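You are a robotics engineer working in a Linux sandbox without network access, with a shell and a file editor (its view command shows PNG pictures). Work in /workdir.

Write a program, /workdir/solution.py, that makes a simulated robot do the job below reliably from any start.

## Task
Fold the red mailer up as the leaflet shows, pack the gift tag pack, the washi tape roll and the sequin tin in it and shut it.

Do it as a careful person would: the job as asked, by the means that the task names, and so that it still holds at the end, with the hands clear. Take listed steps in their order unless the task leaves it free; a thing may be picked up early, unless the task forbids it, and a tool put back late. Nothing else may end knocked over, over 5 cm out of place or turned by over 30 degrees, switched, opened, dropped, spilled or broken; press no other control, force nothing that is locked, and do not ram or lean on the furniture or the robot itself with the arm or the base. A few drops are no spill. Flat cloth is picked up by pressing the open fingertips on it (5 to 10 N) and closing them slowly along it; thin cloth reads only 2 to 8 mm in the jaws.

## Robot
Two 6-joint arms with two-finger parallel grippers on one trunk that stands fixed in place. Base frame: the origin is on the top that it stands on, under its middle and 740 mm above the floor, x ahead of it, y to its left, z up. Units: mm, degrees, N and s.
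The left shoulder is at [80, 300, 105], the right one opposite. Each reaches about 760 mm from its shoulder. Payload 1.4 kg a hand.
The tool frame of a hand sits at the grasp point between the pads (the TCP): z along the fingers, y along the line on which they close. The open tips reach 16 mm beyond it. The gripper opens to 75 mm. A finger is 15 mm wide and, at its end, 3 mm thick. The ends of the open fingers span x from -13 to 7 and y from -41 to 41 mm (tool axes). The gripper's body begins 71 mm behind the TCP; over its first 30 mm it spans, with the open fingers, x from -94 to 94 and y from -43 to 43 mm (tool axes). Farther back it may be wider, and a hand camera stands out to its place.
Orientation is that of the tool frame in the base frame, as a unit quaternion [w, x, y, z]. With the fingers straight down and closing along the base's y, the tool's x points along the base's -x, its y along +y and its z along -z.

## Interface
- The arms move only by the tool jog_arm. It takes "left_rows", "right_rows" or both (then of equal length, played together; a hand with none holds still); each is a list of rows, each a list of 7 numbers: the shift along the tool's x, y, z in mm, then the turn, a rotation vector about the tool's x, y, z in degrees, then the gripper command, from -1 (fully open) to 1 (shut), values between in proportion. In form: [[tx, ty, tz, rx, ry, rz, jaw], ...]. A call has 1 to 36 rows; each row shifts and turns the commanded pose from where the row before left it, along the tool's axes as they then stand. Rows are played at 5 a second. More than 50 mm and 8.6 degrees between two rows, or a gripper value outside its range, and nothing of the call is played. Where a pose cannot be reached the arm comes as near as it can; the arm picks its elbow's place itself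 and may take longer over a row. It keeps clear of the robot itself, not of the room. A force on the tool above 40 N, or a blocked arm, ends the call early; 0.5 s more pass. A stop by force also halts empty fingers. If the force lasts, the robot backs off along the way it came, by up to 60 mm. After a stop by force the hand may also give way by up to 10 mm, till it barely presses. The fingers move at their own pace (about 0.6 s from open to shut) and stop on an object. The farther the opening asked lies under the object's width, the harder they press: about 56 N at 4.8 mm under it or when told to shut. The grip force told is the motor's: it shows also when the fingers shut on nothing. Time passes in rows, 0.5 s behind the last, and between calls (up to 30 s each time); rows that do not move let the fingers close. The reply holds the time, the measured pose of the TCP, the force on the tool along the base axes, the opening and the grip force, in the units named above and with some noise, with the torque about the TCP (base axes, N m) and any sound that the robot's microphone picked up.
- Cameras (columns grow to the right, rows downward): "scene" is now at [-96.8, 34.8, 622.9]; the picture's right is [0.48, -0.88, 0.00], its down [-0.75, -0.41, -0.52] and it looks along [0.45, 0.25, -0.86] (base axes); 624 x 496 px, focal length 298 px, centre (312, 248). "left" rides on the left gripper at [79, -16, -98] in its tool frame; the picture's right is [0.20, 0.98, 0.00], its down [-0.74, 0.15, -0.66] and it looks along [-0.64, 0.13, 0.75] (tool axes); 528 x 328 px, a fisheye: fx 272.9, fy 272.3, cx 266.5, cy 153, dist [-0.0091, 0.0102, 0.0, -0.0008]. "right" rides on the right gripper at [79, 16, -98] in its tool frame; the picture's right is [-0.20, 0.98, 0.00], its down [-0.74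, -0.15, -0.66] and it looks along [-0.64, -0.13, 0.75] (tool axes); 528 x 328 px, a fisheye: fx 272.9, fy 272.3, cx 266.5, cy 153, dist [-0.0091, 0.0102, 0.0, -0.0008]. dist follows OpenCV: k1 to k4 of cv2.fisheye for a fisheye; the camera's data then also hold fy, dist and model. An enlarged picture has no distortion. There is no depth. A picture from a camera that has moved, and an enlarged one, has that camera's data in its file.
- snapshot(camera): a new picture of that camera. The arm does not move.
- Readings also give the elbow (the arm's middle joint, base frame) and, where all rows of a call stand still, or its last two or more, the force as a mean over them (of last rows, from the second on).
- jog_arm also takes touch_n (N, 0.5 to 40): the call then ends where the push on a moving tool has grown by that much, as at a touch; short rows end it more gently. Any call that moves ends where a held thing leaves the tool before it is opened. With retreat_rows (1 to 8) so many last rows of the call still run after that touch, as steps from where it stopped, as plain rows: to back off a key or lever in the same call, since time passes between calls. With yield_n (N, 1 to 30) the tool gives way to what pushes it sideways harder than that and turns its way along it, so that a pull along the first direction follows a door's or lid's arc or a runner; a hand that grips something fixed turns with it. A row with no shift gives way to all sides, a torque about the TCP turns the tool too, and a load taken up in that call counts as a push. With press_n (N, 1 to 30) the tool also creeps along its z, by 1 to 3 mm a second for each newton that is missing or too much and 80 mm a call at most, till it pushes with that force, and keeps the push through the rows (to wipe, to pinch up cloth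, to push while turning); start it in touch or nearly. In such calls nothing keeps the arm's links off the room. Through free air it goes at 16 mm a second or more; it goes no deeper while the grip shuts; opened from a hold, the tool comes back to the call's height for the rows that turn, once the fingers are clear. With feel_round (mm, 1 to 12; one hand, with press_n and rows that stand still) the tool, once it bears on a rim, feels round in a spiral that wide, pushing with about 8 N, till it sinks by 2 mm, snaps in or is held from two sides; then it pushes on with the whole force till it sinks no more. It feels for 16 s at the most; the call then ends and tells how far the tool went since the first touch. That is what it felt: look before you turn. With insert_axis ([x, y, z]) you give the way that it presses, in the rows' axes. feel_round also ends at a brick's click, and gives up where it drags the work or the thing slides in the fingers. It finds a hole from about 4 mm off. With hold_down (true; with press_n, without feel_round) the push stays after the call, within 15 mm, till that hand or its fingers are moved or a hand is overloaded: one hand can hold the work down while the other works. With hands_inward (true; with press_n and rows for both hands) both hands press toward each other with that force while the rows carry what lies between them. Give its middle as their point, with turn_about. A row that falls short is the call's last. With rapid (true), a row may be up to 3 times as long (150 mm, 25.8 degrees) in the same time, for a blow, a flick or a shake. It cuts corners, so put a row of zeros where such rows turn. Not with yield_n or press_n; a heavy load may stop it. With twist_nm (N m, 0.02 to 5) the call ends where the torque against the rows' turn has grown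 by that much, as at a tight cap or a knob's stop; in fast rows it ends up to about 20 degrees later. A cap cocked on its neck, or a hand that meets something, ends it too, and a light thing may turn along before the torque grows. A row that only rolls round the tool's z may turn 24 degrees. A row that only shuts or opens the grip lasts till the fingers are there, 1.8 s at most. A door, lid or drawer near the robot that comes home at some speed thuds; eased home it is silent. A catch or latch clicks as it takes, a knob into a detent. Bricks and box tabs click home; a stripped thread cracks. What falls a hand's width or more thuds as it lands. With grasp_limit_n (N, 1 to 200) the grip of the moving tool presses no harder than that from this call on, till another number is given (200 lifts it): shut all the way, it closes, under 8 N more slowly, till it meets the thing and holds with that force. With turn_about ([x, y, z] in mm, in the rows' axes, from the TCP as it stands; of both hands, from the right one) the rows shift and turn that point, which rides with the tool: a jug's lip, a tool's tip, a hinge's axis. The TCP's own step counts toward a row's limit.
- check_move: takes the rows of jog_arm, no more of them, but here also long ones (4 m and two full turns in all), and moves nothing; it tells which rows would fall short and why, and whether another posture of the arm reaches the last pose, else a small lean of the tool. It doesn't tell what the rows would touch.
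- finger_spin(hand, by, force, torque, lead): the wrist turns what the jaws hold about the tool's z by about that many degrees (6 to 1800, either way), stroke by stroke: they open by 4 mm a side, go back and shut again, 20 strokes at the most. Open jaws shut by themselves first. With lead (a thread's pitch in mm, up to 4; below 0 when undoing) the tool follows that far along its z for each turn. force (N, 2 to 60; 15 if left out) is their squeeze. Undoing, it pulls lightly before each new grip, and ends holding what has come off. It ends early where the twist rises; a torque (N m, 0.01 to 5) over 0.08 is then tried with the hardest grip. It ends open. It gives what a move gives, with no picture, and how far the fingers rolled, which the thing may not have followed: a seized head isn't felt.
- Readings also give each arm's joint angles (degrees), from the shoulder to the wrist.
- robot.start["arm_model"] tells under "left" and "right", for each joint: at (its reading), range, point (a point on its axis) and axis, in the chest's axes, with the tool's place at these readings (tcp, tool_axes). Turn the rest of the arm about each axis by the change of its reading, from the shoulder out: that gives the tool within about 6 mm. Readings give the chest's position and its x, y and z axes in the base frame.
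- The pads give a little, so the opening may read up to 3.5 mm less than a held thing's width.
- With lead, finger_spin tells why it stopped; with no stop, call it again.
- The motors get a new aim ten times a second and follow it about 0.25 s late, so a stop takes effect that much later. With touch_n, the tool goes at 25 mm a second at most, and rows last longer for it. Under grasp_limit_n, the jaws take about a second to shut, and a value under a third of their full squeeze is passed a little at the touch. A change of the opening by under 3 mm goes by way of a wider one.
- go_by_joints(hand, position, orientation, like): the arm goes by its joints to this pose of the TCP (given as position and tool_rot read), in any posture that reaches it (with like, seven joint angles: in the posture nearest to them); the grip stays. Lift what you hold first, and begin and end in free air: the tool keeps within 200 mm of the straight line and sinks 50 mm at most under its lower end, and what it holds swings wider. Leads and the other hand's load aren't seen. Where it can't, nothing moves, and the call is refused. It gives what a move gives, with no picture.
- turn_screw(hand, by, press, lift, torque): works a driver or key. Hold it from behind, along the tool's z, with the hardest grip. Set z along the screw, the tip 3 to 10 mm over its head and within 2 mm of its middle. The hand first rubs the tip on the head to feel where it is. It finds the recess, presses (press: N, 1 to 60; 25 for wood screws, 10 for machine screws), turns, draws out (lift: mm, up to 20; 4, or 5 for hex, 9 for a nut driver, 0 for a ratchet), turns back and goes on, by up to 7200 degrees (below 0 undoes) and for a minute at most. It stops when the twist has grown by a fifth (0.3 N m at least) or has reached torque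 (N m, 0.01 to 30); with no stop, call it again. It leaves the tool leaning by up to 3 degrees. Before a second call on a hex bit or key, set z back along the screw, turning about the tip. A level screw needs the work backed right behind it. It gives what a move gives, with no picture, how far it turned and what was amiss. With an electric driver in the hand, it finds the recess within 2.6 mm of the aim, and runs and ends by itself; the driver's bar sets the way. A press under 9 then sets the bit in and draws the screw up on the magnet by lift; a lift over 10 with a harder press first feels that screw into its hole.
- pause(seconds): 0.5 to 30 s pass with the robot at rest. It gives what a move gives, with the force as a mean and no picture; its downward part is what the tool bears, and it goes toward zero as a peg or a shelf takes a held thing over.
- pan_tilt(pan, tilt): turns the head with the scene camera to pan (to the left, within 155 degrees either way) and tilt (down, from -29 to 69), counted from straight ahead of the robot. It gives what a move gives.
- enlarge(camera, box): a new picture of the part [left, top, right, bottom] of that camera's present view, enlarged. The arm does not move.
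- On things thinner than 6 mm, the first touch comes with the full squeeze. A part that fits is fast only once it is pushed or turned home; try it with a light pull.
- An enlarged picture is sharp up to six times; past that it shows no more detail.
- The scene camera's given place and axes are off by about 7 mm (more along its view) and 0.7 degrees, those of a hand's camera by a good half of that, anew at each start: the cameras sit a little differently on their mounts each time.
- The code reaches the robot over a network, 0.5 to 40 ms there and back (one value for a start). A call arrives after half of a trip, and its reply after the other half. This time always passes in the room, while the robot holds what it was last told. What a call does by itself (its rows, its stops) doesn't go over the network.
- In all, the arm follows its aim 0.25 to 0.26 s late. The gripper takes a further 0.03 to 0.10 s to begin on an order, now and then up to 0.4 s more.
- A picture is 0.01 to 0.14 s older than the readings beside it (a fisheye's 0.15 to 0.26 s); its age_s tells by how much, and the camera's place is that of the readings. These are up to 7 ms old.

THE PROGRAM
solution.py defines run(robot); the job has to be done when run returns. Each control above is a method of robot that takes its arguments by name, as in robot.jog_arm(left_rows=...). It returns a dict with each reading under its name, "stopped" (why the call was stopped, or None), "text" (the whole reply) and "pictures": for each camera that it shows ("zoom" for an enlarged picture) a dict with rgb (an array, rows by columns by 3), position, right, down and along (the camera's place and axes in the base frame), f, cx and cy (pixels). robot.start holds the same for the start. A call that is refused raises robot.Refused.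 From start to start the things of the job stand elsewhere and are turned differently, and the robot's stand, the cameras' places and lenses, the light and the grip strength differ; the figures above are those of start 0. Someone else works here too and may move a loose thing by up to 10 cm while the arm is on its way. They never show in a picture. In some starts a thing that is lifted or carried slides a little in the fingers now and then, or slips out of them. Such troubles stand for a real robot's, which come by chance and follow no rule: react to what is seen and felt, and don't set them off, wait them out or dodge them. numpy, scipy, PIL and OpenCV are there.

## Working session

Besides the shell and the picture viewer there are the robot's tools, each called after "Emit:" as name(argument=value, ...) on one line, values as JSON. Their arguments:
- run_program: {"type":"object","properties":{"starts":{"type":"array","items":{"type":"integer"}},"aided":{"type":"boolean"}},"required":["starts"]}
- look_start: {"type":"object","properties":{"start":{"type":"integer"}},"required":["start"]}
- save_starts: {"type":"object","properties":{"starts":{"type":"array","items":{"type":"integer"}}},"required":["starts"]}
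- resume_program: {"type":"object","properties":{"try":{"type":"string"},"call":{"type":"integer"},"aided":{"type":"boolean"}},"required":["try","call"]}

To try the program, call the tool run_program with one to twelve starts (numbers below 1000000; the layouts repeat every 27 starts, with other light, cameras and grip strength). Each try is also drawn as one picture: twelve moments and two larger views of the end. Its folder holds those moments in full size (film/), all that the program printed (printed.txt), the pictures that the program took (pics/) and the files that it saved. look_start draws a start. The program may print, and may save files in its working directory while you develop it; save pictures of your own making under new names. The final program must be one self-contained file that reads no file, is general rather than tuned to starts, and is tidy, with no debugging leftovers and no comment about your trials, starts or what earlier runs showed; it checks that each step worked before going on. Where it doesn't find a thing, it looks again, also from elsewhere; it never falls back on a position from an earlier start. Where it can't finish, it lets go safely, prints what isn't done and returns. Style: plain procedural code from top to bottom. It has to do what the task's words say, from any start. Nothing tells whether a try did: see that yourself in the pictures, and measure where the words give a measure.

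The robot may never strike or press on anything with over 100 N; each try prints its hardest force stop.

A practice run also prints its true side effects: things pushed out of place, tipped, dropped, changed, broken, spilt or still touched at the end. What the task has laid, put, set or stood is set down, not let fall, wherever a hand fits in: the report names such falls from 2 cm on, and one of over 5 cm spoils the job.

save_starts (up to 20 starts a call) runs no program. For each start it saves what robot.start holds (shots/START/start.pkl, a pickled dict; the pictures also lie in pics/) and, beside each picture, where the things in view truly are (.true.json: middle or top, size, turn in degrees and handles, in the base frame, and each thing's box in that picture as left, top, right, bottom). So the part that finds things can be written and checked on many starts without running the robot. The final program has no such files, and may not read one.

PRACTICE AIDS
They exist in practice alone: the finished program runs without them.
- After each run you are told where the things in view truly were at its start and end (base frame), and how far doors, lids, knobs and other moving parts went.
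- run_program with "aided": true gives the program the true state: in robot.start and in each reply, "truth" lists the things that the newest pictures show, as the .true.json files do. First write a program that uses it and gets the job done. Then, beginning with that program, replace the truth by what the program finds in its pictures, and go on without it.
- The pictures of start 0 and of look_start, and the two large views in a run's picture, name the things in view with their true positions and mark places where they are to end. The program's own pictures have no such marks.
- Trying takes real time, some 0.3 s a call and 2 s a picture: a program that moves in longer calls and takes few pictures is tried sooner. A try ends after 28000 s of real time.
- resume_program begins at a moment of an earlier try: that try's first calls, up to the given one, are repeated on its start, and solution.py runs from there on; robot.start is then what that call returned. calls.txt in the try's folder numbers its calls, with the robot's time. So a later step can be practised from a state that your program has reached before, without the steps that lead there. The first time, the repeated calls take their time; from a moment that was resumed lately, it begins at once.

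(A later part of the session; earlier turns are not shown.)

```bash
cd /workdir; sed -n 1430,1900p final.py
```

```text
    """Lower the closing jaws over the side wall, which turns its inner leaf down."""
    m, R = -SIDE[hand], sideways(box, hand, 0, 25)
    for z, gap in [(55, 58), (40, 50), (30, 40), (24, 32)]:
        move(hand, [pose_at(hand, inside(box, 104 * m, -5, z), R, -3 * UP, pad_of(R, -m * axes(box)[0], gap))], step=5,
             jaw=jaw_for(gap))
        if tip_of(hand)[2] > z + 21:
            raise Setback('a finger came down on the side wall')


def lock_side(box, hand):
    """Pinch the double wall and drag it down until its tabs click into the floor."""
    at = lambda z, F=None: pose_at(hand, inside(box, -94 * SIDE[hand], 17, z), sideways(box, hand, 0, 42), F)
    clicks = S['clicks']
    for newtons in (6, 6, 12):
        move(hand, [at(24)], step=6)
        for _ in range(7):
            squeezed = grip(hand, 1, 3, grasp_limit_n=200)[hand + '_width']
            if squeezed <= 11.5:
                break
            grip(hand, 1, 3, grasp_limit_n=5)
        if not 6 < squeezed <= 11.5:
            break
        if grip(hand, 1, 3, grasp_limit_n=newtons)[hand + '_finger_force'] > newtons + 9:
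            grip(hand, jaw_for(13))
            grip(hand, 1, 6, grasp_limit_n=newtons)
        move(hand, [at(9)], step=3)
        move(hand, [at(9, -18 * UP)], step=3)
        move(hand, [at(9)], step=10)
        grip(hand, jaw_for(14))
        if S['clicks'] > clicks:
            break
        move(hand, [at(36)], step=8)
    grip(hand, jaw_for(36 if S['clicks'] > clicks else 70), grasp_limit_n=200)
    move(hand, [pose_at(hand, inside(box, -94 * SIDE[hand], -43, 90), sideways(box, hand, 0, 25))])


# ---- Moves for packing -----------------------------------------------------------------------------------------------

def finger_room(p, R, other):
    """The gap between another thing and the open fingers at this grasp."""
    at, yaw = S['seen'][other]
    fingers = np.array([p + side * R[:, 1] + along * unit(R[:, 0] * [-1, -1, 0]) for side in (40, -40)
                        for along in (-20, -6, 8)])
    offset = abs((fingers - at) @ turn(UP, yaw or 0))[:, :2]
    return (np.linalg.norm(offset, axis=1).min() - 25 if yaw is None
            else np.linalg.norm(np.maximum(offset - [40, 25], 0), axis=1).min())


def grasp_for(hand, p, yaw, tilt):
    """Tool axes for taking a thing at p, clear of the other things and of the mailer."""
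    out, mailer = unit((p - BASE[hand]) * [1, 1, 0]), rim_points(S['box'])
    ways = ([turn(UP, a) @ out for a in range(-90, 91, 15)] if yaw is None
            else [turn(UP, yaw + a)[:, 0] for a in (0, 180)])

    def merit(R):
        P = pose_at(hand, p, R)[0]
        gaps = [finger_room(p, R, other) - 8 for other in S['seen'] if yaw is None]
        for Q in (P, P - 85 * R[:, 2]):
            gaps += [room(hand, Q, R), (cdist(Q + HULL[hand] @ R.T, mailer).min() - 25) / 3]
        return min(6, *gaps) + 2 * R[:, 2] @ out

    return max((frame(lean(d, t), -d) for d in ways for t in (tilt, tilt - 10, tilt - 20)), key=merit)


def swing_wide(hand, P, R, jaw):
    """Go to a pose by the way that keeps best clear of the mailer."""
    mailer, (P0, R0), out = rim_points(S['box']), S['cmd'][hand], np.array([0, 70. * SIDE[hand], 20])
    paths = [joint_path(hand, P, R)]
    for via in [(P0 + out, R0), (P + out, R), home(hand)]:
        paths.append(joint_path(hand, *via) + joint_path(hand, P, R, via))

    def gap(path):
        return min(min(cdist(p + HULL[hand] @ Q.T, mailer).min(), 35 + min(0, ik(hand, p, Q)[1]))
                   for p, Q in path[:-1] or path)

    play({hand: max(paths, key=lambda path: gap(path) - len(path) / 10)}, {hand: jaw})


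def hover(hand, name, p, yaw, tilt):
    """Stand over a thing and look, until it is seen where it is expected; returns place, tool axes and yaw."""
    for _ in range(4):
        R = grasp_for(hand, p, yaw, tilt)
        swing_wide(hand, *pose_at(hand, p - 85 * R[:, 2], R), -1)
        wait(0.5)
        view, before = snap(hand), p
        S['seen'].update(items_around(view, p, {**S['seen'], name: (p, yaw)}))
        if name not in S['seen']:
            break
        p, yaw = S['seen'].pop(name)
        R = grasp_for(hand, p, yaw, tilt)
        if np.linalg.norm(p - before) < 15 and R[:, 0] @ S['cmd'][hand][1][:, 0] > 0.9:
            return p, R, yaw
    raise Setback(f'the {name} is not under the hand')


def pick(hand, p, R):
    """Grip a thing and lift it."""
    move(hand, [pose_at(hand, p + 22 * UP, R)])
    settle(hand, tries=1)
    move(hand, [pose_at(hand, p - 4 * UP, R)], step=7)
    if tip_of(hand)[2] > p[2] + 11:
        raise Setback('a finger came down on something')
    move(hand, [pose_at(hand, np.r_[p[:2], tip_of(hand)[2] + 3], R)])
    grip(hand, 1, 5, grasp_limit_n=20)
    holding(hand)
    S['load', hand] = True
    move(hand, [pose_at(hand, p + 32 * UP, R)], step=15)


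def placing(box, hand, x, y, z, tilt):
    """The hand's pose for a point in the mailer, leaning away from the open lid."""
    ey = axes(box)[1]
    return pose_at(hand, inside(box, -SIDE[hand] * x, y, z), frame(lean(ey, tilt), -ey))


def place(box, hand, x, y, tilt):
    """Carry the held thing over the side wall and set it down on the floor."""
    at = lambda x, y, z, more=0: placing(box, hand, x, y, z, tilt + more)
    over = min(y, 0) - 25
    swing_wide(hand, *at(190, over, 42), 1)
    holding(hand)
    move(hand, [at(175, over, 95), at(x, over, 95)])
    move(hand, [at(x, y - 5, 75, 4)])
    settle(hand, tries=1)
    holding(hand)
    move(hand, [at(x, y, 28)], step=15)
    settle(hand, tries=1)
    move(hand, [at(x, y, 15)], step=6)
    y, tilt = y + 15, tilt + 5
    move(hand, [at(x, y, 15), at(x, y, 5), at(x, y, 5)], step=4)
    del S['load', hand]
    grip(hand, jaw_for(S['last'][hand + '_width'] + 11 if S['last'][hand + '_width'] > 38 else 60), grasp_limit_n=200)
    move(hand, [at(x, y, 30), at(x, y - 3, 52)], step=10)


def set_aside(box, hand, name):
    """Put a thing that is in the way on a free spot of the table."""
    spots = [inside(box, -SIDE[hand] * x, y, 3) for x, y in [(215, 20), (160, 20), (165, -60)]]
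    p = max(spots, key=lambda p: min([110, 70 + obstacle_gap(p[None]),
                                      *(np.linalg.norm(p - at) for at, _ in S['seen'].values())]))
    R = placing(box, hand, 0, 0, 0, 27)[1]
    swing(hand, *pose_at(hand, p + 40 * UP, R))
    holding(hand)
    move(hand, [pose_at(hand, p - 2 * UP, R)], step=7)
    del S['load', hand]
    grip(hand, -1, grasp_limit_n=200)
    move(hand, [pose_at(hand, p + 50 * UP, R)])
    S['seen'][name] = p, None


def nudge(box, hand, y, tilt):
    """Push the pack against the side wall to make room for the round things."""
    at = lambda x, z: placing(box, hand, x, y, z, tilt)
    move(hand, [at(-20, 50)], step=10, jaw=1)
    settle(hand, tries=1)
    move(hand, [at(-20, 15)], step=8)
    move(hand, [at(19, 15)], step=6)
    settle(hand, tries=1)
    move(hand, [at(8, 16), at(8, 52)], step=10)


def withdraw(box, hand):
    """Lift the hand out of the mailer and move it aside."""
    P, R = S['cmd'][hand]
    ex, ey = axes(box)
    P = P + 25 * UP - 8 * ey
    out = P + 25 * UP - (20 + max(0, (P - inside(box, 0, 0, 0)) @ ey)) * ey
    move(hand, [(P, R), (out, R), (out - SIDE[hand] * 190 * ex, R)])


# ---- Moves on the lid ------------------------------------------------------------------------------------------------

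def hold_box(box, hand, goal):
    """Grip the front wall of the erected mailer and bring it to the goal."""
    ex, ey = axes(box)
    m = -SIDE[hand]
    p = inside(box, 45 * m, -63, 42)
    R = tool(hand, p, lean(-m * ex, 32), ey)
    swing(hand, *pose_at(hand, inside(box, 220 * m, -85, 105), R), jaw=jaw_for(50))
    move(hand, [pose_at(hand, inside(box, 80 * m, -68, 100), R)])
    move(hand, [pose_at(hand, p, R)], step=15)
    settle(hand, tries=1)
    grip(hand, 1, grasp_limit_n=200)
    S['held', hand] = p, R
    bring(box, hand, goal)


def bring(box, hand, goal):
    """Move the held mailer to the goal."""
    p, R = inside(goal, -45 * SIDE[hand], -63, 42), turn(UP, goal['yaw'] - box['yaw']) @ S['held', hand][1]
    move(hand, [pose_at(hand, p + 2 * UP, R)], step=15)
    settle(hand, tries=1)
    move(hand, [pose_at(hand, p, R, -8 * UP)] * 2, step=10)
    S['held', hand] = p, R


def bend_wings(box):
    """Pinch both lid wings and bend them in, one after the other."""
    ex = axes(box)[0]
    now = {h: box.get(('wing', -SIDE[h]), 0) for h in BASE}

    def at(hand, angle, r=30):
        R = turn(UP, SIDE[hand] * angle) @ frame(lean(SIDE[hand] * ex, 55), -UP)
        return pose_at(hand, wing_spot(box, hand, angle, r, -1.5), R)

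    play({h: joint_path(h, *at(h, now[h], 100)) for h in BASE}, dict.fromkeys(BASE, jaw_for(56)))
    both(lambda h: at(h, now[h]), step=20)
    settle_both()
    both(*[S['cmd'].get] * 4, jaw=1, grasp_limit_n=25)
    for goal in (dict(left=122, right=35), dict(left=56, right=122), dict(left=58, right=58)):
        both(*[lambda h, t=t: at(h, now[h] + t * (goal[h] - now[h])) for t in np.linspace(0, 1, 11)[1:]], step=15)
        now = goal
    both(*[S['cmd'].get] * 2, jaw=jaw_for(40), grasp_limit_n=200)
    both(lambda h: at(h, now[h], 85), lambda h: at(h, 20, 125))


def crease_wings(box):
    """Press both wings nearly flat on the lid, so that they spring back to square."""
    ex, ey = axes(box)
    R = {h: frame(lean(SIDE[h] * ex, 72), -UP) for h in BASE}
    start = {h: box.get(('wing', -SIDE[h]), 0) for h in BASE}

    def at(hand, angle, r, gap, newtons=0, off=0):
        return pose_at(hand, wing_spot(box, hand, angle, r) - off * SIDE[hand] * ex, R[hand], newtons * SIDE[hand] * ex,
                       pad_of(R[hand], ey, gap))

    play({h: joint_path(h, *at(h, start[h], 38, 62, 0, 45)) for h in BASE}, dict.fromkeys(BASE, jaw_for(62)))
    both(lambda h: at(h, start[h], 38, 62, 0, 16), step=15)
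    settle_both()
    for angles in [(75, 90), (100, 112)]:
        both(*[lambda h, a=a: at(h, a, 38, 62, 3) for a in angles], step=6)
    for angle, gap in [(130, 42), (146, 30), (162, 18)]:
        both(*[lambda h: at(h, angle, 41, gap, 3)] * 3, step=6, jaw=jaw_for(gap), grasp_limit_n=14)
    wait(4)
    for angle, r, gap in [(150, 40, 24), (136, 38, 31), (118, 34, 35)]:
        both(*[lambda h: at(h, angle, r, gap)] * 2, step=6, jaw=jaw_for(gap), grasp_limit_n=200)
    both(lambda h: at(h, 90, 30, gap), lambda h: at(h, 90, 30, gap, 0, 14), step=5)
    for gap in (50, 66):
        both(*[lambda h: at(h, 90, gap - 5, gap, 0, 14)] * 2, jaw=jaw_for(gap))
    both(lambda h: at(h, 90, gap - 5, gap, 0, 70), step=20)


def fold_tuck(box, hand):
    """Pinch the tuck flap and bend it past square."""
    m = -SIDE[hand]
    ex = axes(box)[0]
    p = on(box, 'tuck', 55 * m, 278)
    R = frame(lean(-m * ex, 66), -UP)

    def at(lid, tuck, F=None):
        shape = {**box, 'lid': lid, 'tuck': tuck}
        return pose_at(hand, on(shape, 'tuck', 55 * m, 278), turn(ex, box['back'] + lid + tuck - 90) @ R, F)

    reach(hand, p, R, jaw_for(60), 60)
    move(hand, [pose_at(hand, p, R)], step=15)
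    settle(hand, tries=1)
    grip(hand, 1)
    for group in [[(-4, 15), (-8, 30), (-12, 50)], [(-16, 70), (-20, 90), (-22, 104)]]:
        move(hand, [at(*a) for a in group], step=10)
    wait(5)
    move(hand, [at(-12, 80), at(0, 52)], step=12)
    grip(hand, jaw_for(40)); back_off(hand, 60)


def back_stop(box, hand):
    """Set the closed fingers behind the back wall, so that the mailer cannot slide away."""
    m = -SIDE[hand]
    R = pointing(-m * axes(box)[0], 35 * m, 63, 50 * m)
    at = lambda x, y, z, F=None: pose_at(hand, inside(box, m * x, y, z), R, F)
    swing(hand, *at(115, 105, 55), jaw=1)
    move(hand, [at(46, 84, 38)])
    settle(hand, tries=1)
    move(hand, [at(46, 63 + 38 * np.cos(np.radians(box['back'])), 38)], step=6)


def shut(box, hand):
    """Lower the lid with one finger on it and the other curling the tuck flap in behind the front wall, then press it
    in.
    """
    s = SIDE[hand]
    ex, ey = axes(box)
    leant = lambda tilt, aside: turn(ex, tilt) @ frame(lean(s * ex, aside), -s * ex)

    x, y, _ = inside(box, 0, 38 * np.cos(np.radians(box['back'])), 0)
    square = {**box, 'x': x, 'y': y, 'back': 90}

    def astride(lid, tuck, tilt, aside, widest):
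        shape, R = {**(box if lid < 8 else square), 'lid': lid, 'tuck': tuck}, leant(tilt, aside)
        p, n = on(shape, 'tuck', 40 * s, 283 if lid < 30 else 287 if tuck < 100 else 284,
                  -2), fold(shape)['lid'][0][:, 2]
        gap = min(widest, (on(shape, 'lid', 0, 200, 0) - p) @ n / (turn(ex, tilt) @ ey @ n))
        return pose_at(hand, p, R, fold(shape)['tuck'][0][:, 2],
                       pad_of(R, ey, widest if tuck < 100 else gap)), widest if tuck < 100 else gap

    def on_lid(lid, tilt, gap, newtons, off=0):
        R = leant(tilt, 10)
        return pose_at(hand, on({**square, 'lid': lid}, 'lid', 35 * s, 208, -off), R, -newtons * UP,
                       pad_of(R, -ey, gap))

    ajar = box.get('lid', 0)
    (P, R), gap = astride(ajar, box['tuck'], 12, np.clip(42 - 0.4 * ajar, 24, 42), 60)
    swing(hand, P + 25 * UP - 125 * s * ex, R, jaw=jaw_for(gap))
    move(hand, [(P + 25 * UP, R), (P + 12 * UP, R)])
    settle(hand, tries=1)
    for lid, tuck, *hold in [(10, 66, 10, 38, 60), (24, 70, 8, 32, 60), (38, 72, 10, 26, 60), (38, 95, 10, 24, 52),
                             (38, 122, 10, 22, 60), (50, 124, 21, 14, 60), (61, 124, 30, 10, 60)]:
        if lid < min(ajar, 38):
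            continue
        pose, gap = astride(max(lid, ajar), tuck, *hold)
        move(hand, [pose, pose], step=5, jaw=jaw_for(gap))
        if lid in (24, 50):
            settle(hand, tries=1)
        if tuck == 72 and measured(hand)[0][2] > pose[0][2] + 14:
            raise Setback('the finger missed the tuck flap')
    for lid, tilt, gap in [(70, 30, 40), (74, 12, 43), (79, 0, 57), (84, -4, 72)]:
        move(hand, [on_lid(lid, tilt, gap, 3)] * 2, step=5, jaw=jaw_for(gap))
    move(hand, [on_lid(91, -4, gap, 10)], step=5)
    wait(2)
    move(hand, [on_lid(90, -4, gap, 0), on_lid(90, 0, gap, 0, 35)], step=10)


def press_home(box, hand):
    """Square the front wall and press the lid fully down."""
    ex, ey = axes(box)
    R = turn(ex, 35) @ frame(lean(SIDE[hand] * ex, 10), -SIDE[hand] * ex)
    at = lambda y, z, F=None: pose_at(hand, inside(box, 40 * SIDE[hand], y, z), R, F)
    swing(hand, *at(-92, 105), jaw=1)
    move(hand, [at(-92, 48)], step=20)
    settle(hand, tries=1)
    move(hand, [at(-65, 48)], step=6)
    stop = S['cmd'][OTHER[hand]]
    play({hand: [at(-63, 48, n * ey) for n in (2, 4, 6, 6)],
          OTHER[hand]: [pose_at(OTHER[hand], *stop, -n * ey, 0 * TIP) for n in (1, 2, 4, 4)]})
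    play({hand: dense(S['cmd'][hand], [at(-68, 48), at(-88, 48), at(-88, 95)], 15), OTHER[hand]: [stop]})
    press(hand, inside(box, 30 * SIDE[hand], -40, 70), R, 10)
    unpress(hand, 55)


# ---- Choosing where to work ------------------------------------------------------------------------------------------

# Where the mailer is worked on, with its front wall towards the robot.
BENCH = dict(x=275, y=0, yaw=270)
TUCKING_SPOT = dict(x=285, y=-15, yaw=270)
SHUTTING_SPOT = dict(x=268, y=-10, yaw=252)

# Poses (place, rotation vector) in the mailer's frame that the working hand and the holding hand must reach.
POSTURES = {'back': ([(13, 338, 103, -7, 152, -91), (11, 301, 56, -17, 142, -97), (12, 334, 45, -13, 146, -95),
                      (10, 274, 70, -19, 137, -99)],
                     [(-11, -80, 84, 0, 167, 66), (-11, -25, 26, 0, 167, 66), (-24, -90, 90, 0, 180, 0)]),
            'wall': ([(-262, -1, 22, -93, 93, -50), (-287, -1, 39, -93, 93, -50), (-93, 104, 44, -91, 91, -52),
                      (-203, 82, 67, -93, 93, -50), (-202, -82, 69, 0, 126, 0), (-149, -59, 36, 0, 126, 0),
                      (-154, -82, 34, 0, 126, 0)], [(66, -85, 70, 173, 0, -50)])}


def ease_at(box, task, hand):
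    """The least margin of a task's postures with the mailer at this pose."""
    B, mirror = turn(UP, box['yaw']), np.array([SIDE[hand], 1, 1])
    poses = [(h, np.array(posture)) for h, postures in zip((hand, OTHER[hand]), POSTURES[task]) for posture in postures]
    return min(leeway(h, [box['x'], box['y'], 0] + B @ (mirror * p[:3]),
                      B @ (mirror[:, None] * rotation(p[3:]) * mirror[[1, 0, 2]])) for h, p in poses)


def crowding(box):
    """A cost for how near the mailer comes to the leaflet, the board and the robot."""
    points = rim_points(box)
    x, y, z = points.T
    robot = np.minimum(np.hypot(x + 0.3 * z, y) - 25, np.hypot(x - 60, abs(y) - 300) - 50)[z > 10]
    return 0.7 * max(0, 12 - obstacle_gap(points)) + 1.5 * max(0, 10 - robot.min(initial=10))


def roomy(wanted, ease=lambda box: 0, turns=0, span=(6, 8)):
    """The pose near the wanted one with room for the mailer and the hands, and its cost."""
    placed = lambda d: {k: wanted[k] + v for k, v in zip(('x', 'y', 'yaw'), d)}
    least, best = np.inf, np.zeros(3)
    for step, counts in [(20, (*span, turns)), (6, (2, 2, min(turns, 2)))]:
        offsets = best + step * np.array([*product(*(range(-n, n + 1) for n in counts))]) / [1, 1, 4]
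        for detour, d in sorted(((0.04 * np.linalg.norm(d * [1, 1, 4]), d) for d in offsets), key=lambda pair: pair[0]):
            cost = detour + (crowding({**S['box'], **placed(d)}) if detour < least else 0)
            cost += 3 * max(0, -ease(placed(d))) if cost < least else 0
            if cost < least:
                least, best = cost, d
            if cost < 4 and not detour:
                return {**placed(d), 'cost': cost}
    return {**placed(best), 'cost': least}


def route_to(goal):
    """A smooth route of poses from the mailer to the goal, round the obstacles."""
    box = S['box']
    placed = lambda stop: dict(zip(('x', 'y', 'yaw'), stop))
    start = np.array([box['x'], box['y'], box['yaw']])
    way = np.array([goal['x'] - box['x'], goal['y'] - box['y'], (goal['yaw'] - box['yaw'] + 180) % 360 - 180])
    offsets = np.array([*product(range(-60, 61, 10), range(-75, 76, 15), [0])])
    routes, costs = start[None, None], np.zeros(1)
    for t in np.linspace(0, 1, 11)[1:]:
        stops = start + t * way + (offsets if t < 1 else np.zeros((1, 3)))
        total = costs[:, None] + 0.004 * cdist(routes[:, -1], stops) ** 2
        routes = np.concatenate([routes[total.argmin(0)], stops[:, None]], 1)
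        costs = total.min(0) + [crowding({**box, 'front': 85, **placed(stop)}) for stop in stops]
    return [placed(stop) for stop in routes[0]]


def front_flipper(box):
    """The best way to flip the front wall: (margin, hand, place along the wall)."""
    edge = inside(box, 0, -125, 0)
    options = [(hand, near_end(box, hand, x)) for hand in nearest_first(edge) if SIDE[hand] * edge[1] > -130
               for x in (30, -15)]
    return max(((min(2, flip_grasp(hand, box, 'front', x, 52, (0, 12, -12))[0]), hand, x) for hand, x in options),
               key=lambda option: option[0])


def flipping_ease(box):
    """The margin for flipping the front wall with the blank at this pose."""
    return min(front_flipper(box)[0] - 2, (box['x'] - 190) / 5, (135 - box['y']) / 5)


def sideways_spot(turner):
    """Where the blank can lie crosswise, with its front wall towards this hand."""
    wanted = dict(x=272, y=97 * SIDE[turner], yaw=90 + 95 * SIDE[turner])
    return roomy(wanted, lambda box: ease_at(box, 'back', OTHER[turner]) - 2, 3)


def best_carry(hand, goal):
    """The best grip for carrying the blank to the goal, with this hand preferred."""
    route = route_to(goal)
    return max((carry_grasp(h, S['box'], route) for h in (hand, OTHER[hand])), key=lambda option: min(option[0], 110))


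# ---- Trying and looking ----------------------------------------------------------------------------------------------

# The lid shut, half shut and open.
LID_STATES = dict(lid=90, tuck=90, back=90), dict(lid=50, tuck=65), dict(lid=20, tuck=55)


def attempts(what, count=3):
    """Count the tries at a step; raises Unfinished when the loop runs out."""
    yield from range(count)
    raise Unfinished(what)


def until(done, what, count):
    """Count the tries at a step until it is seen to be done; raises Unfinished if it never is."""
    yield from takewhile(lambda _: not done(), range(count))
    if not done():
        raise Unfinished(what)


def tried(step, *args):
    """Whether a step ran through. After a Setback the hands are cleared."""
    try:
        step(*args)
        return True
    except Setback:
        clear_hands()
        return False


def look(*outcomes):
    """Update the mailer's state from a new picture. The outcomes are the changes that the last step may have made."""
    before = S['box']
    priors = [{**before, **outcome} for outcome in (*outcomes, {})]
    spread = dict(x=8, y=8, yaw=3, **{wall: 3 for wall in ('front', 'back') if before.get(wall, 0) > 10})
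    if any(('held', hand) in S for hand in BASE):
        spread.pop('front', None)
    spread.update({k: np.clip(abs(v - before.get(k, 0)) / 3, 6, 15) for outcome in outcomes
                   for k, v in outcome.items()})
    for wide in (0, 1):
        view = close_up(np.vstack([rim_points(prior) for prior in priors]), 25 + 25 * wide)
        box = best_fit(view, priors, spread)
        if misfit(view, box) < 700:
            break
```

```bash
cd /workdir; sed -n 1900,2358p final.py
```

```text
            break
        spin = (priors[0]['yaw'] - before['yaw'] + 180) % 360 - 180

        def on_the_way(t):
            return dict(yaw=before['yaw'] + t * spin, **{k: before[k] + t * (priors[0][k] - before[k]) for k in 'xy'})

        priors = [box] + [{**prior, **on_the_way(t)} for prior in (priors[0], before) for t in (0, 0.33, 0.67, 1)]
        spread = {**{k: 2 * v for k, v in spread.items()}, 'x': 35, 'y': 35, 'yaw': 15}
    S['box'] = {**box, 'yaw': (box['yaw'] + 30) % 360 - 30}
    if misfit(view, box) > 5400:
        raise Setback('the mailer is not where it was')
    return S['box']


def find_again():
    """Search for the mailer round its last place, from more than one head direction."""
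    for pan in (15, -20, 45):
        box = S['box']
        around = [{**box, 'x': box['x'] + dx, 'y': box['y'] + dy} for dx, dy in product((0, -80, 80), repeat=2)]
        S['box'] = best_fit(head(pan, 62), around, dict(x=30, y=30, yaw=18))
        with suppress(Setback):
            return look()
    raise Unfinished('make out how the mailer lies')


def look_across(hand, *outcomes):
    """Look at the lid from the side with a hand's camera; returns the degrees by which it stands open."""
    box, way = S['box'], SIDE[hand] * turn(UP, 20 * SIDE[hand]) @ axes(S['box'])[0]
    swing(hand, *pose_at(hand, inside(box, 0, 10, 150) - 200 * way, frame(lean(way, 43), -way)), jaw=-1)
    wait(0.5)
    view = snap(hand)
    S['box'] = best_fit(view, [{**box, **outcome} for outcome in (*outcomes, {})],
                        dict(x=3, y=3, yaw=1.5, back=3, lid=10, tuck=10))
    return 181 - angle('back') - angle('lid')


def lid_opening():
    """The degrees by which the lid stands open, from the head's view and a hand's."""
    look(*LID_STATES)
    return look_across('left', *LID_STATES)


def note_obstacles():
    """Look for the leaflet and the board."""
    S['leaflet'], S['board'] = locate_leaflet(head(15, 62)), locate_board(S['scene'])


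def spot_items(view):
    """Note every thing still to pack that a picture shows."""
    for name in S['to pack']:
        score, *place = locate_item(view, name, *TABLE)
        if score > 0.5:
            S['seen'][name] = place


def room_to_work():
    """Take stock of the table; whether the blank can be turned round on it."""
    S['seen'], S['to pack'], S['box'] = {}, list(ITEMS), BENCH
    spot_items(prepare(S['robot'].start['pictures']['scene'], 'scene'))
    S['spots'] = [p[:2] for p, _ in S['seen'].values()]
    note_obstacles()
    return any(sideways_spot(hand)['cost'] < 25 for hand in BASE)


# ---- Step 1: find the blank and calibrate on it ----------------------------------------------------------------------

def find_blank():
    """Find the flat blank, turning the head as needed."""
    for pan, tilt in [(15, 62), (-25, 62), (50, 60), (0, 45)]:
        score, box = locate_blank(head(pan, tilt))
        if score > 0.45:
            S['box'] = fit_edges(close_up(rim_points(box), 12), box, dict(x=30, y=30, yaw=15), (16, 10, 6, 3))[0]
            return S['box']
    raise Unfinished('find the mailer')


def centre_blank():
    """Slide the blank to where both hands can see and reach it."""
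    for _ in range(5):
        box = find_blank()
        middle = 175 + 60 * axes(box)[0][1]
        goal = roomy(dict(x=np.clip(box['x'] + 10, middle - 15, middle + 20), y=10, yaw=box['yaw']), flipping_ease)
        if lies_at(goal, 40) or goal['cost'] > 15:
            return
        tried(slide, box, goal)
        go_home()
    find_blank()


def calibrate():
    """Look at the blank from many sides with both hands, and solve for the errors of arms and cameras."""
    for _ in attempts('match the cameras to the arms', 2):
        scene = close_up(rim_points(S['box']), 12)
        pictures = {hand: [] for hand in BASE}
        for hand, m in SIDE.items():
            for x, y, z, azimuth, tilt, roll in VIEWPOINTS:
                swing(hand, *pose_at(hand, [x, m * y, z], pointing(np.array([1., 0, 0]), m * azimuth, tilt, m * roll)),
                      jaw=-1)
                wait(0.5)
                pictures[hand].append(snap(hand))
            go_home(hand)
        solved = solve_errors(S['box'], scene, pictures)
        if solved:
            break
        find_blank()
    S['box'], S['error'] = solved
    for hand in BASE:
        sync(hand)
    note_obstacles()


def survey():
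    """Bring the blank to the middle and match the cameras to the arms."""
    go_home()
    centre_blank()
    calibrate()


# ---- Step 2: front and back walls ------------------------------------------------------------------------------------

# Changes to the hand's tilt from one try at a flip to the next.
DIPS = 0, -1.5, 1.5


def make_room(first):
    """Turn or slide the blank so that a hand can get at its front wall."""
    box = S['box']
    goals = {degrees: roomy(pivoted(box, degrees), flipping_ease) for degrees in (0, 48, -48)}
    degrees = min(goals, key=lambda d: goals[d]['cost'] + abs(d) / (6 if first else 3))
    if degrees:
        tried(shove, box, degrees)
    elif not lies_at(goals[0], 8):
        tried(slide, box, goals[0])
    go_home()
    look(pivoted(box, degrees) if degrees else pose_of(goals[0]))


def raise_front():
    """Flip the front wall until it stands far enough to be gripped."""
    for attempt in until(lambda: angle('front') > 17, 'raise the front wall', 10):
        ease, hand, x = front_flipper(S['box'])
        if (ease < 0 or S['box']['x'] < 165) and attempt < 5:
            make_room(attempt == 0)
        else:
            tried(flip, hand, S['box'], 'front', x, 52, 4 + DIPS[attempt % 3], min(18 + attempt, 24))
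            go_home()
            look({'front': 35})


def turn_blank(hand, goal):
    """Carry the blank by its front wall until it lies at the goal."""
    for _ in until(lambda: lies_at(goal, 28, 9), 'turn the blank', 5):
        raise_front()
        _, carrier, R, route = best_carry(hand, goal)
        if tried(carry, carrier, S['box'], R, route):
            leave(carrier)
        look({**pose_of(route[-1]), 'front': 42})


def bend_back(hand, holder):
    """Crease the back wall while the other hand pins the floor."""
    pin_floor(S['box'], holder)
    box = look()
    if angle('back') < 15:
        lift_lid(box, hand)
        box = look({'back': 30, 'lid': 4, 'tuck': 0})
    else:
        swing(hand, *pose_at(hand, over_crease(box, hand, 290, 25), facing_crease(box, hand, 60)), jaw=1)
    if angle('back') > 15:
        crease_back(box, hand)
    go_home(hand)
    unpress(holder, 15)
    back_off(holder, 80)
    go_home(holder)


def raise_back(hand):
    """Raise the tuck flap as a handle, then the back wall, until it stands."""
    for attempt in until(lambda: angle('back') > 79, 'raise the back wall', 8):
        if angle('back') < 15:
            tried(flip, hand, S['box'], 'tuck', 25 * SIDE[hand], 40, 5 + DIPS[attempt % 3], min(12 + 3 * attempt, 24))
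            go_home()
            if look({'tuck': 15})['tuck'] < 3:
                continue
        tried(bend_back, hand, OTHER[hand])
        S['box'].update(lid=0, tuck=0)
        look({'back': 86, 'lid': 0, ('back ear', 1): -10, ('back ear', -1): -10}, {'back': 35})


def front_up():
    """Raise the front wall and lay the blank crosswise."""
    raise_front()
    spots = {hand: sideways_spot(hand) for hand in BASE}
    stops = {hand: len(best_carry(hand, spots[hand])[3]) for hand in BASE}
    S['turner'] = hand = min(BASE,
                             key=lambda h: spots[h]['cost'] - 3 * stops[h] + 10 * (SIDE[h] * axes(S['box'])[0][0] > 0))
    turn_blank(hand, spots[hand])


def back_up():
    """Raise the back wall and turn the blank to face the robot."""
    hand = S['turner']
    raise_back(OTHER[hand])
    turn_blank(hand, roomy(dict(x=285, y=55 * SIDE[hand], yaw=90 + 138 * SIDE[hand])))
    turn_blank(hand, roomy(dict(x=280, y=0, yaw=270)))


# ---- Step 3: ears and side walls -------------------------------------------------------------------------------------

def steady_front(hand):
    """Hold the front wall with this hand, unless it does already."""
    if ('held', hand) in S:
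        return
    goal = pose_of(roomy(BENCH, lambda box: ease_at(box, 'wall', OTHER[hand]), 4))
    for _ in attempts('take hold of the front wall'):
        if tried(hold_wall, S['box'], hand, goal):
            S['box']['front'] = 83
            look(goal)
            if pinching(hand) and lies_at(goal):
                return
            let_go(hand)
        look({**goal, 'front': 45})


def turn_in_ear(hand, wall):
    """Fold an ear until it is seen to stand square."""
    ear = wall + ' ear', -SIDE[hand]
    for _ in until(lambda: angle(ear) > 70, f'fold a {wall} ear in', 5):
        steady_front(OTHER[hand])
        tried(fold_ear, S['box'], hand, wall)
        look({ear: 97} if wall == 'front' else {ear: 88, 'back': angle('back') - 8})
    S['box'][ear] = 90


def ears_in():
    """Fold all four ears, each pair while the other hand holds the front wall."""
    for hand in BASE:
        if ('held', hand) in S:
            go_home(OTHER[hand])
            let_go(hand)
            look({'front': 50})
        turn_in_ear(hand, 'front')
        turn_in_ear(hand, 'back')


def build_side(hand):
    """Raise, roll and lock one side wall."""
    box = S['box']
    (roll_side if angle(('outer', -SIDE[hand])) < 15 else catch_side)(box, hand)
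    comb_side(box, hand)
    lock_side(box, hand)
    leave(hand)
    let_go(OTHER[hand])


def erect_side(hand):
    """Work on a side wall until it is seen to stand with the hands off."""
    side = [(name, -SIDE[hand]) for name in ('outer', 'top', 'inner')]
    for attempt in until(lambda: angle(side[0]) > 75, 'lock a side wall', 4):
        steady_front(OTHER[hand])
        if angle('back') < 86:
            tried(square_back, S['box'], hand, 30 if attempt else 5)
            look({'back': 86})
        steady_front(OTHER[hand])
        tried(build_side, hand)
        sprung = [dict(zip(side, (48, 45, inner)), front=85 if angle(('outer', SIDE[hand])) else 55)
                  for inner in (64, 0)]
        look(dict(zip(side, (90, 90, 90)), front=85, back=88), *sprung)
    S['box'].update(zip(side, (90, 90, 90)))


def sides_up():
    """Lock both side walls."""
    for hand in ('right', 'left'):
        erect_side(hand)


# ---- Step 4: packing -------------------------------------------------------------------------------------------------

# Where each thing goes in the mailer (x towards the packing hand, y), and the hand's tilt.
ITEMS = {'gift tag pack': (20, -2, 30), 'washi tape roll': (-19, 24, 40), 'sequin tin': (-34, -22, 18)}

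# The corners of the area that is searched for the things.
TABLE = (-120, -750), (600, 750)


def search(name):
    """Place and yaw of a thing, looked for with the head and then with the hands; None if it is nowhere in sight."""
    if name not in S['seen']:
        go_home()
        spot_items(snap('scene'))
    for x, y in [*S['spots'], (220, 470), (220, -470), (70, 580), (70, -580)]:
        hand = 'left' if y > 0 else 'right'
        out = np.array([x, y, 0]) - BASE[hand]
        p = BASE[hand] + unit(out) * np.clip(np.linalg.norm(out), 230, 340) + 150 * UP
        if name not in S['seen']:
            for roll in (90, -90):
                swing(hand, *pose_at(hand, p, leaning(hand, p, 5, roll)), jaw=-1)
                wait(0.5)
                spot_items(snap(hand))
            go_home(hand)
    return S['seen'].pop(name, None)


def seen_in_box(name, view, likeness):
    """Whether a picture shows the thing between the walls."""
    centre = inside(S['box'], 0, 0, 0)[:2]
    score, p, _ = locate_item(view, name, centre - 90, centre + 90, 19)
    return score > likeness and in_box(p)


def packed(name):
    """Whether the head, or else a hand held above, sees the thing in the mailer."""
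    if seen_in_box(name, close_up(rim_points(S['box']), 25), 0.38):
        return True
    swing_wide('left', *pose_at('left', inside(S['box'], -35, -30, 115), frame(-UP, -axes(S['box'])[0])), -1)
    wait(0.5)
    view = snap('left')
    leave('left')
    return seen_in_box(name, view, 0.55)


def fetch(hand, name, p, yaw):
    """Move neighbours out of the fingers' way, take the thing and put it in its place."""
    x, y, tilt = ITEMS[name]
    p, R, yaw = hover(hand, name, p, yaw, min(tilt, 32))
    for other in [other for other in S['seen'] if yaw is not None and finger_room(p, R, other) < 7]:
        pick(hand, *hover(hand, other, *S['seen'].pop(other), 30)[:2])
        set_aside(S['box'], hand, other)
        p, R, yaw = hover(hand, name, *S['seen'].pop(name, (p, yaw)), min(tilt, 32))
    pick(hand, p, R)
    box = look()
    place(box, hand, x, y, tilt)
    if yaw is not None:
        nudge(box, hand, y + 12, tilt + 3)
    withdraw(box, hand)


def pack(name):
    """Fetch a thing until it is in the mailer, finding it anew if it was moved or slipped."""
    released = False
    for _ in attempts(f'pack the {name}', 5):
        place = search(name)
        if in_box(place[0]) if place else released:
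            return
        if place:
            released = tried(fetch, S.setdefault('packer', 'left' if place[0][1] > 0 else 'right'), name, *place)
        look()
        if packed(name):
            return


def pack_all():
    """Pack the three things."""
    while S['to pack']:
        pack(S['to pack'][0])
        del S['to pack'][0]
    go_home()


# ---- Step 5: the lid -------------------------------------------------------------------------------------------------

def recentre():
    """Bring the mailer back to the bench if it has wandered."""
    box = S['box']
    hand = 'left' if box['y'] < 0 else 'right'
    if abs(box['y']) > 24 or not lies_at(BENCH, 50, 8):
        if tried(hold_box, box, hand, BENCH):
            let_go(hand)
        look(BENCH)


def wings_in():
    """Fold the lid wings until both are seen to stand square."""
    wings = [('wing', m) for m in (1, -1)]
    for _ in until(lambda: min(map(angle, wings)) > 84, 'fold the lid wings', 4):
        recentre()
        if min(map(angle, wings)) < 42:
            tried(bend_wings, S['box'])
            look({'lid': 0, **dict.fromkeys(wings, 58)})
        if min(map(angle, wings)) > 42:
            tried(crease_wings, S['box'])
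            go_home()
            look({'lid': 0, **dict.fromkeys(wings, 93)})
    S['box'].update(dict.fromkeys(wings, 93))


def bend_tuck():
    """Fold the tuck flap while the other hand holds the mailer, and leave it where the lid is shut."""
    hold_box(S['box'], 'right', TUCKING_SPOT)
    fold_tuck(look(TUCKING_SPOT), 'left')
    go_home('left')
    bring(look({'tuck': 52, 'back': 85}), 'right', SHUTTING_SPOT)
    let_go('right')


def tuck_in():
    """Fold the tuck flap until it is seen to stay bent."""
    for _ in attempts('fold the tuck flap'):
        recentre()
        tried(bend_tuck)
        if look({**SHUTTING_SPOT, 'tuck': 52})['tuck'] > 35:
            return


def close_lid():
    """Shut the lid against the other hand and press it home."""
    back_stop(S['box'], 'right')
    look()
    opening = look_across('left')
    if opening > 16:
        shut(S['box'], 'left')
        go_home('left')
        opening = lid_opening()
    if opening <= 16:
        press_home(S['box'], 'left')
    go_home('left')
    back_off('right', 90)
    go_home('right')


def lid_down():
    """Work on the lid until it is seen to be shut with the hands off."""
    for _ in attempts('shut the lid', 5):
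        tried(close_lid)
        opening = lid_opening()
        go_home()
        if opening < 5:
            return


# ---- The job ---------------------------------------------------------------------------------------------------------

STEPS = [('find the mailer', survey), ('raise the front wall', front_up), ('raise the back wall', back_up),
         ('turn the ears in', ears_in), ('lock the side walls', sides_up), ('pack the three things', pack_all),
         ('fold the lid wings', wings_in), ('fold the tuck flap', tuck_in), ('shut the lid', lid_down)]


def run(robot):
    """Fold, pack and shut the mailer; if that cannot be done, let go and tell what is left."""
    begin(robot)
    left = list(STEPS)
    if not room_to_work():
        print('The leaflet or the board leaves no room to fold. Not done:', ', '.join(what for what, _ in left))
        return
    try:
        while left:
            what, step = left[0]
            for _ in attempts(what):
                if tried(step):
                    break
                if step is not survey:
                    find_again()
            del left[0]
        print('The mailer is folded, packed and shut.')
    except Exception as trouble:
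        clear_hands()
        print(f'Could not {trouble}.' if isinstance(trouble, Unfinished) else repr(trouble), 'Not done:',
              ', '.join(what for what, _ in left))
```

View /workdir/runs/088_start84/film.png

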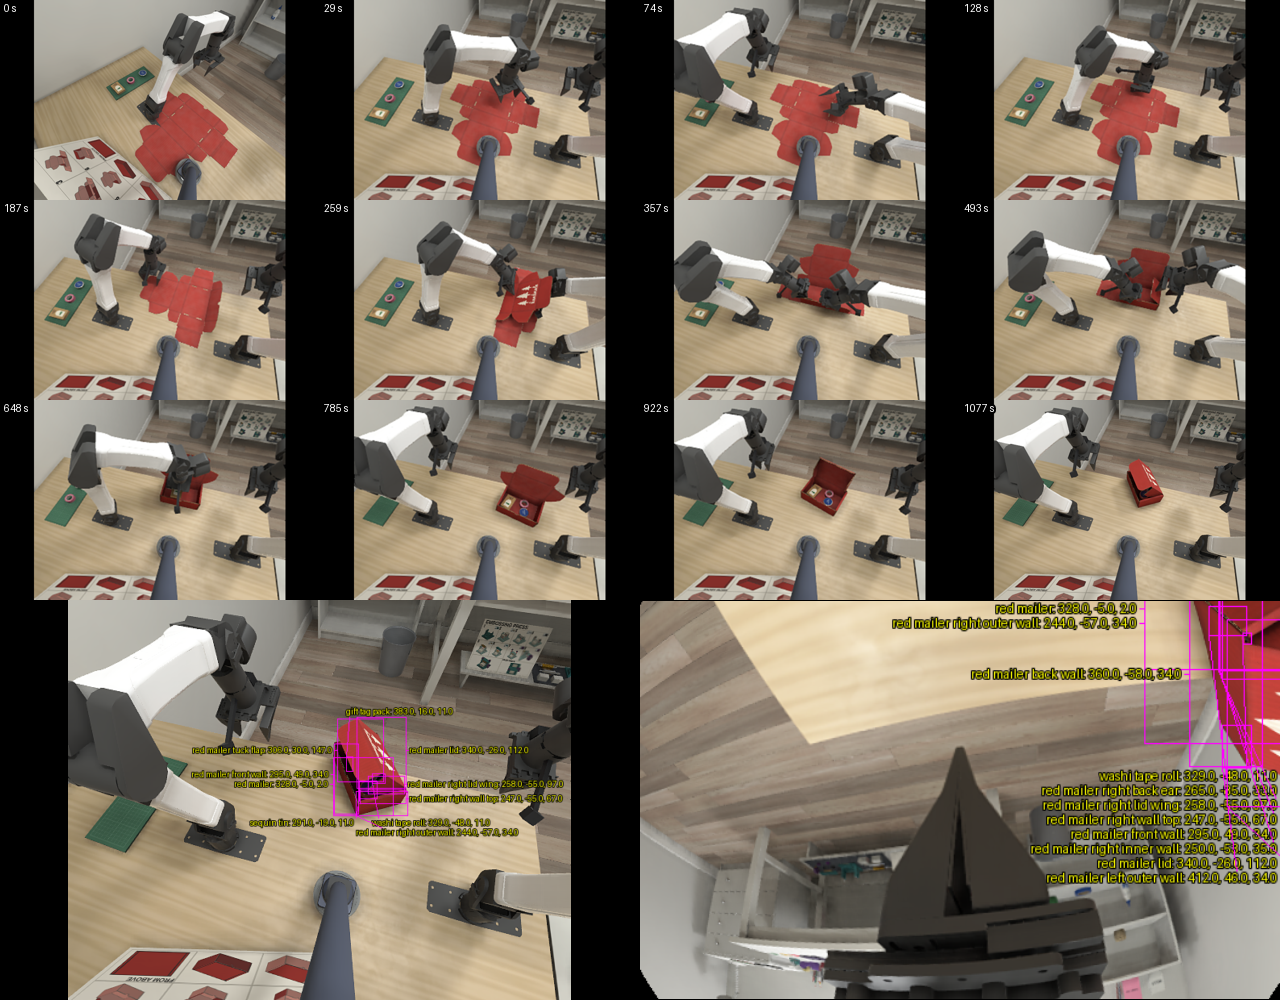

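```bash
cd /workdir; ls runs/088_start84 runs/088_start84/film; ls runs/088_start84/pics | tail -40; tail -150 runs/088_start84/calls.txt | cut -c1-200
```

```text
runs/088_start84:
calls.txt
film
film.png
pics
printed.txt
solution.py

runs/088_start84/film:
00_0s.png
01_29s.png
02_74s.png
03_128s.png
04_187s.png
05_259s.png
06_357s.png
07_493s.png
08_648s.png
09_785s.png
10_922s.png
11_1077s.png
474_zoom.json
474_zoom.png
475_zoom.json
475_zoom.png
490_zoom.json
490_zoom.png
501_zoom.json
501_zoom.png
519_zoom.json
519_zoom.png
529_zoom.json
529_zoom.png
541_zoom.json
541_zoom.png
550_zoom.json
550_zoom.png
551_zoom.json
551_zoom.png
556_zoom.json
556_zoom.png
559_left.json
559_left.png
581_zoom.json
581_zoom.png
584_left.json
584_left.png
599_zoom.json
599_zoom.png
602_left.json
602_left.png
609_zoom.json
609_zoom.png
612_left.json
612_left.png
627_zoom.json
627_zoom.png
628_zoom.json
628_zoom.png
631_left.json
631_left.png
430 790.1 s jog_arm
431 791.6 s jog_arm
432 793.2 s jog_arm
433 794.1 s jog_arm
434 795.6 s jog_arm
435 797.6 s jog_arm
436 798.5 s jog_arm
437 800.1 s jog_arm
438 801.2 s jog_arm
439 802.5 s jog_arm
440 804.7 s jog_arm
441 808.3 s jog_arm
442 808.3 s enlarge
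443 813.2 s jog_arm
444 814.5 s jog_arm
445 815.5 s jog_arm
446 819.0 s jog_arm
447 823.6 s jog_arm
448 828.2 s jog_arm
449 830.8 s jog_arm
450 832.0 s jog_arm
451 834.1 s jog_arm
452 834.1 s enlarge
453 836.3 s jog_arm
454 837.3 s jog_arm
455 838.2 s jog_arm
456 840.4 s jog_arm
457 841.7 s jog_arm
458 843.4 s jog_arm
459 845.9 s jog_arm
460 847.4 s jog_arm
461 851.9 s pause
462 853.7 s jog_arm
463 854.8 s jog_arm
464 856.0 s jog_arm
465 857.9 s jog_arm
466 858.9 s jog_arm
467 859.8 s jog_arm
468 860.9 s jog_arm
469 865.8 s jog_arm
470 865.8 s enlarge
471 869.9 s jog_arm
472 871.4 s jog_arm
473 873.0 s jog_arm
474 873.9 s jog_arm
475 875.4 s jog_arm
476 876.4 s jog_arm
477 877.3 s jog_arm
478 878.9 s jog_arm
479 878.9 s enlarge
480 884.7 s jog_arm
481 886.0 s jog_arm
482 887.0 s jog_arm
483 888.9 s jog_arm
484 890.9 s jog_arm
485 893.0 s jog_arm
486 898.5 s pause
487 900.1 s jog_arm
488 901.6 s jog_arm
489 902.6 s jog_arm
490 908.8 s jog_arm
491 908.8 s enlarge
492 910.6 s jog_arm
493 911.6 s jog_arm
494 913.3 s jog_arm
495 914.4 s jog_arm
496 915.8 s jog_arm
497 917.9 s jog_arm
498 921.7 s jog_arm
499 921.8 s enlarge
500 922.3 s enlarge
501 927.4 s jog_arm
502 928.6 s jog_arm
503 929.5 s jog_arm
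504 930.9 s jog_arm
505 930.9 s enlarge
506 934.9 s jog_arm
507 936.0 s pause
508 936.0 s snapshot
509 939.0 s jog_arm
510 940.7 s jog_arm
511 941.6 s jog_arm
512 944.6 s jog_arm
513 946.7 s jog_arm
514 947.7 s jog_arm
515 950.0 s jog_arm
516 951.4 s jog_arm
517 952.9 s jog_arm
518 954.6 s jog_arm
519 955.6 s jog_arm
520 957.9 s jog_arm
521 960.2 s jog_arm
522 962.0 s jog_arm
523 963.2 s jog_arm
524 964.3 s jog_arm
525 966.0 s jog_arm
526 968.6 s pause
527 970.7 s jog_arm
528 976.5 s jog_arm
529 976.6 s enlarge
530 981.3 s jog_arm
531 982.3 s pause
532 982.3 s snapshot
533 986.9 s jog_arm
534 988.0 s jog_arm
535 989.0 s jog_arm
536 990.5 s jog_arm
537 991.9 s jog_arm
538 994.0 s jog_arm
539 995.1 s jog_arm
540 996.1 s jog_arm
541 997.6 s jog_arm
542 999.0 s jog_arm
543 1001.1 s jog_arm
544 1004.7 s jog_arm
545 1005.8 s jog_arm
546 1009.0 s jog_arm
547 1009.0 s enlarge
548 1014.2 s jog_arm
549 1015.3 s pause
550 1015.3 s snapshot
551 1020.3 s jog_arm
552 1023.2 s jog_arm
553 1024.4 s jog_arm
554 1025.3 s jog_arm
555 1026.7 s jog_arm
556 1026.7 s enlarge
557 1031.2 s jog_arm
558 1032.2 s pause
559 1032.2 s snapshot
560 1036.2 s jog_arm
561 1037.3 s jog_arm
562 1038.3 s jog_arm
563 1039.9 s jog_arm
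564 1041.3 s jog_arm
565 1043.6 s jog_arm
566 1044.8 s jog_arm
567 1045.7 s jog_arm
568 1047.2 s jog_arm
569 1048.9 s jog_arm
570 1051.0 s jog_arm
571 1056.2 s jog_arm
572 1057.5 s jog_arm
573 1060.5 s jog_arm
574 1060.5 s enlarge
575 1061.5 s enlarge
576 1069.1 s jog_arm
577 1070.2 s pause
578 1070.2 s snapshot
579 1076.5 s jog_arm
```

```bash
cd /workdir; cat my/mont.py; cd runs/088_start84/pics; python3 - <<'E'
from PIL import Image, ImageDraw
fs='550_zoom 551_zoom 556_zoom 559_left 581_zoom 584_left 599_zoom 602_left 609_zoom 612_left 627_zoom 631_left'.split()
W,H=480,340
im=Image.new('RGB',(W*4,H*3))
for i,f in enumerate(fs):
    a=Image.open(f+'.png').convert('RGB'); a.thumbnail((W,H)); im.paste(a,(i%4*W,i//4*H)); ImageDraw.Draw(im).text((i%4*W+4,i//4*H+4),f,fill='yellow')
im.save('/tmp/m84.png')
E
```

```text
import pickle,sys,numpy as np,cv2,json
from PIL import Image
for part,rng in enumerate([range(0,9),range(9,18),range(18,27)]):
    ims=[]
    for s in rng:
        d=pickle.load(open(f'shots/{s}/start.pkl','rb'))
        im=d['pictures']['scene']['rgb'].copy()
        cv2.putText(im,str(s),(10,30),0,1,(255,0,0),2)
        ims.append(im)
    M=np.vstack([np.hstack(ims[i*3:i*3+3]) for i in range(3)])
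    Image.fromarray(M).save(f'my/m{part}.png')
for s in range(31):
    T={}
    for c in ['scene','left','right']:
        for t in json.load(open(f'shots/{s}/pics/000_{c}.true.json'))['things']: T[t['name']]=t
    d=pickle.load(open(f'shots/{s}/start.pkl','rb'))
    o=f"{s} pt{d['head pan, tilt']} "
    for n in ['red mailer','gift tag pack','washi tape roll','sequin tin','small kit board']:
        if n in T: o+=f"| {n[:5]} {[int(x) for x in T[n]['centre'][:2]]} {[int(x) for x in T[n]['size']]} {int(T[n]['yaw'])} "
    print(o, [n for n in T if not n.startswith('red mailer') and n not in ['gift tag pack','washi tape roll','sequin tin','small kit board']])
```

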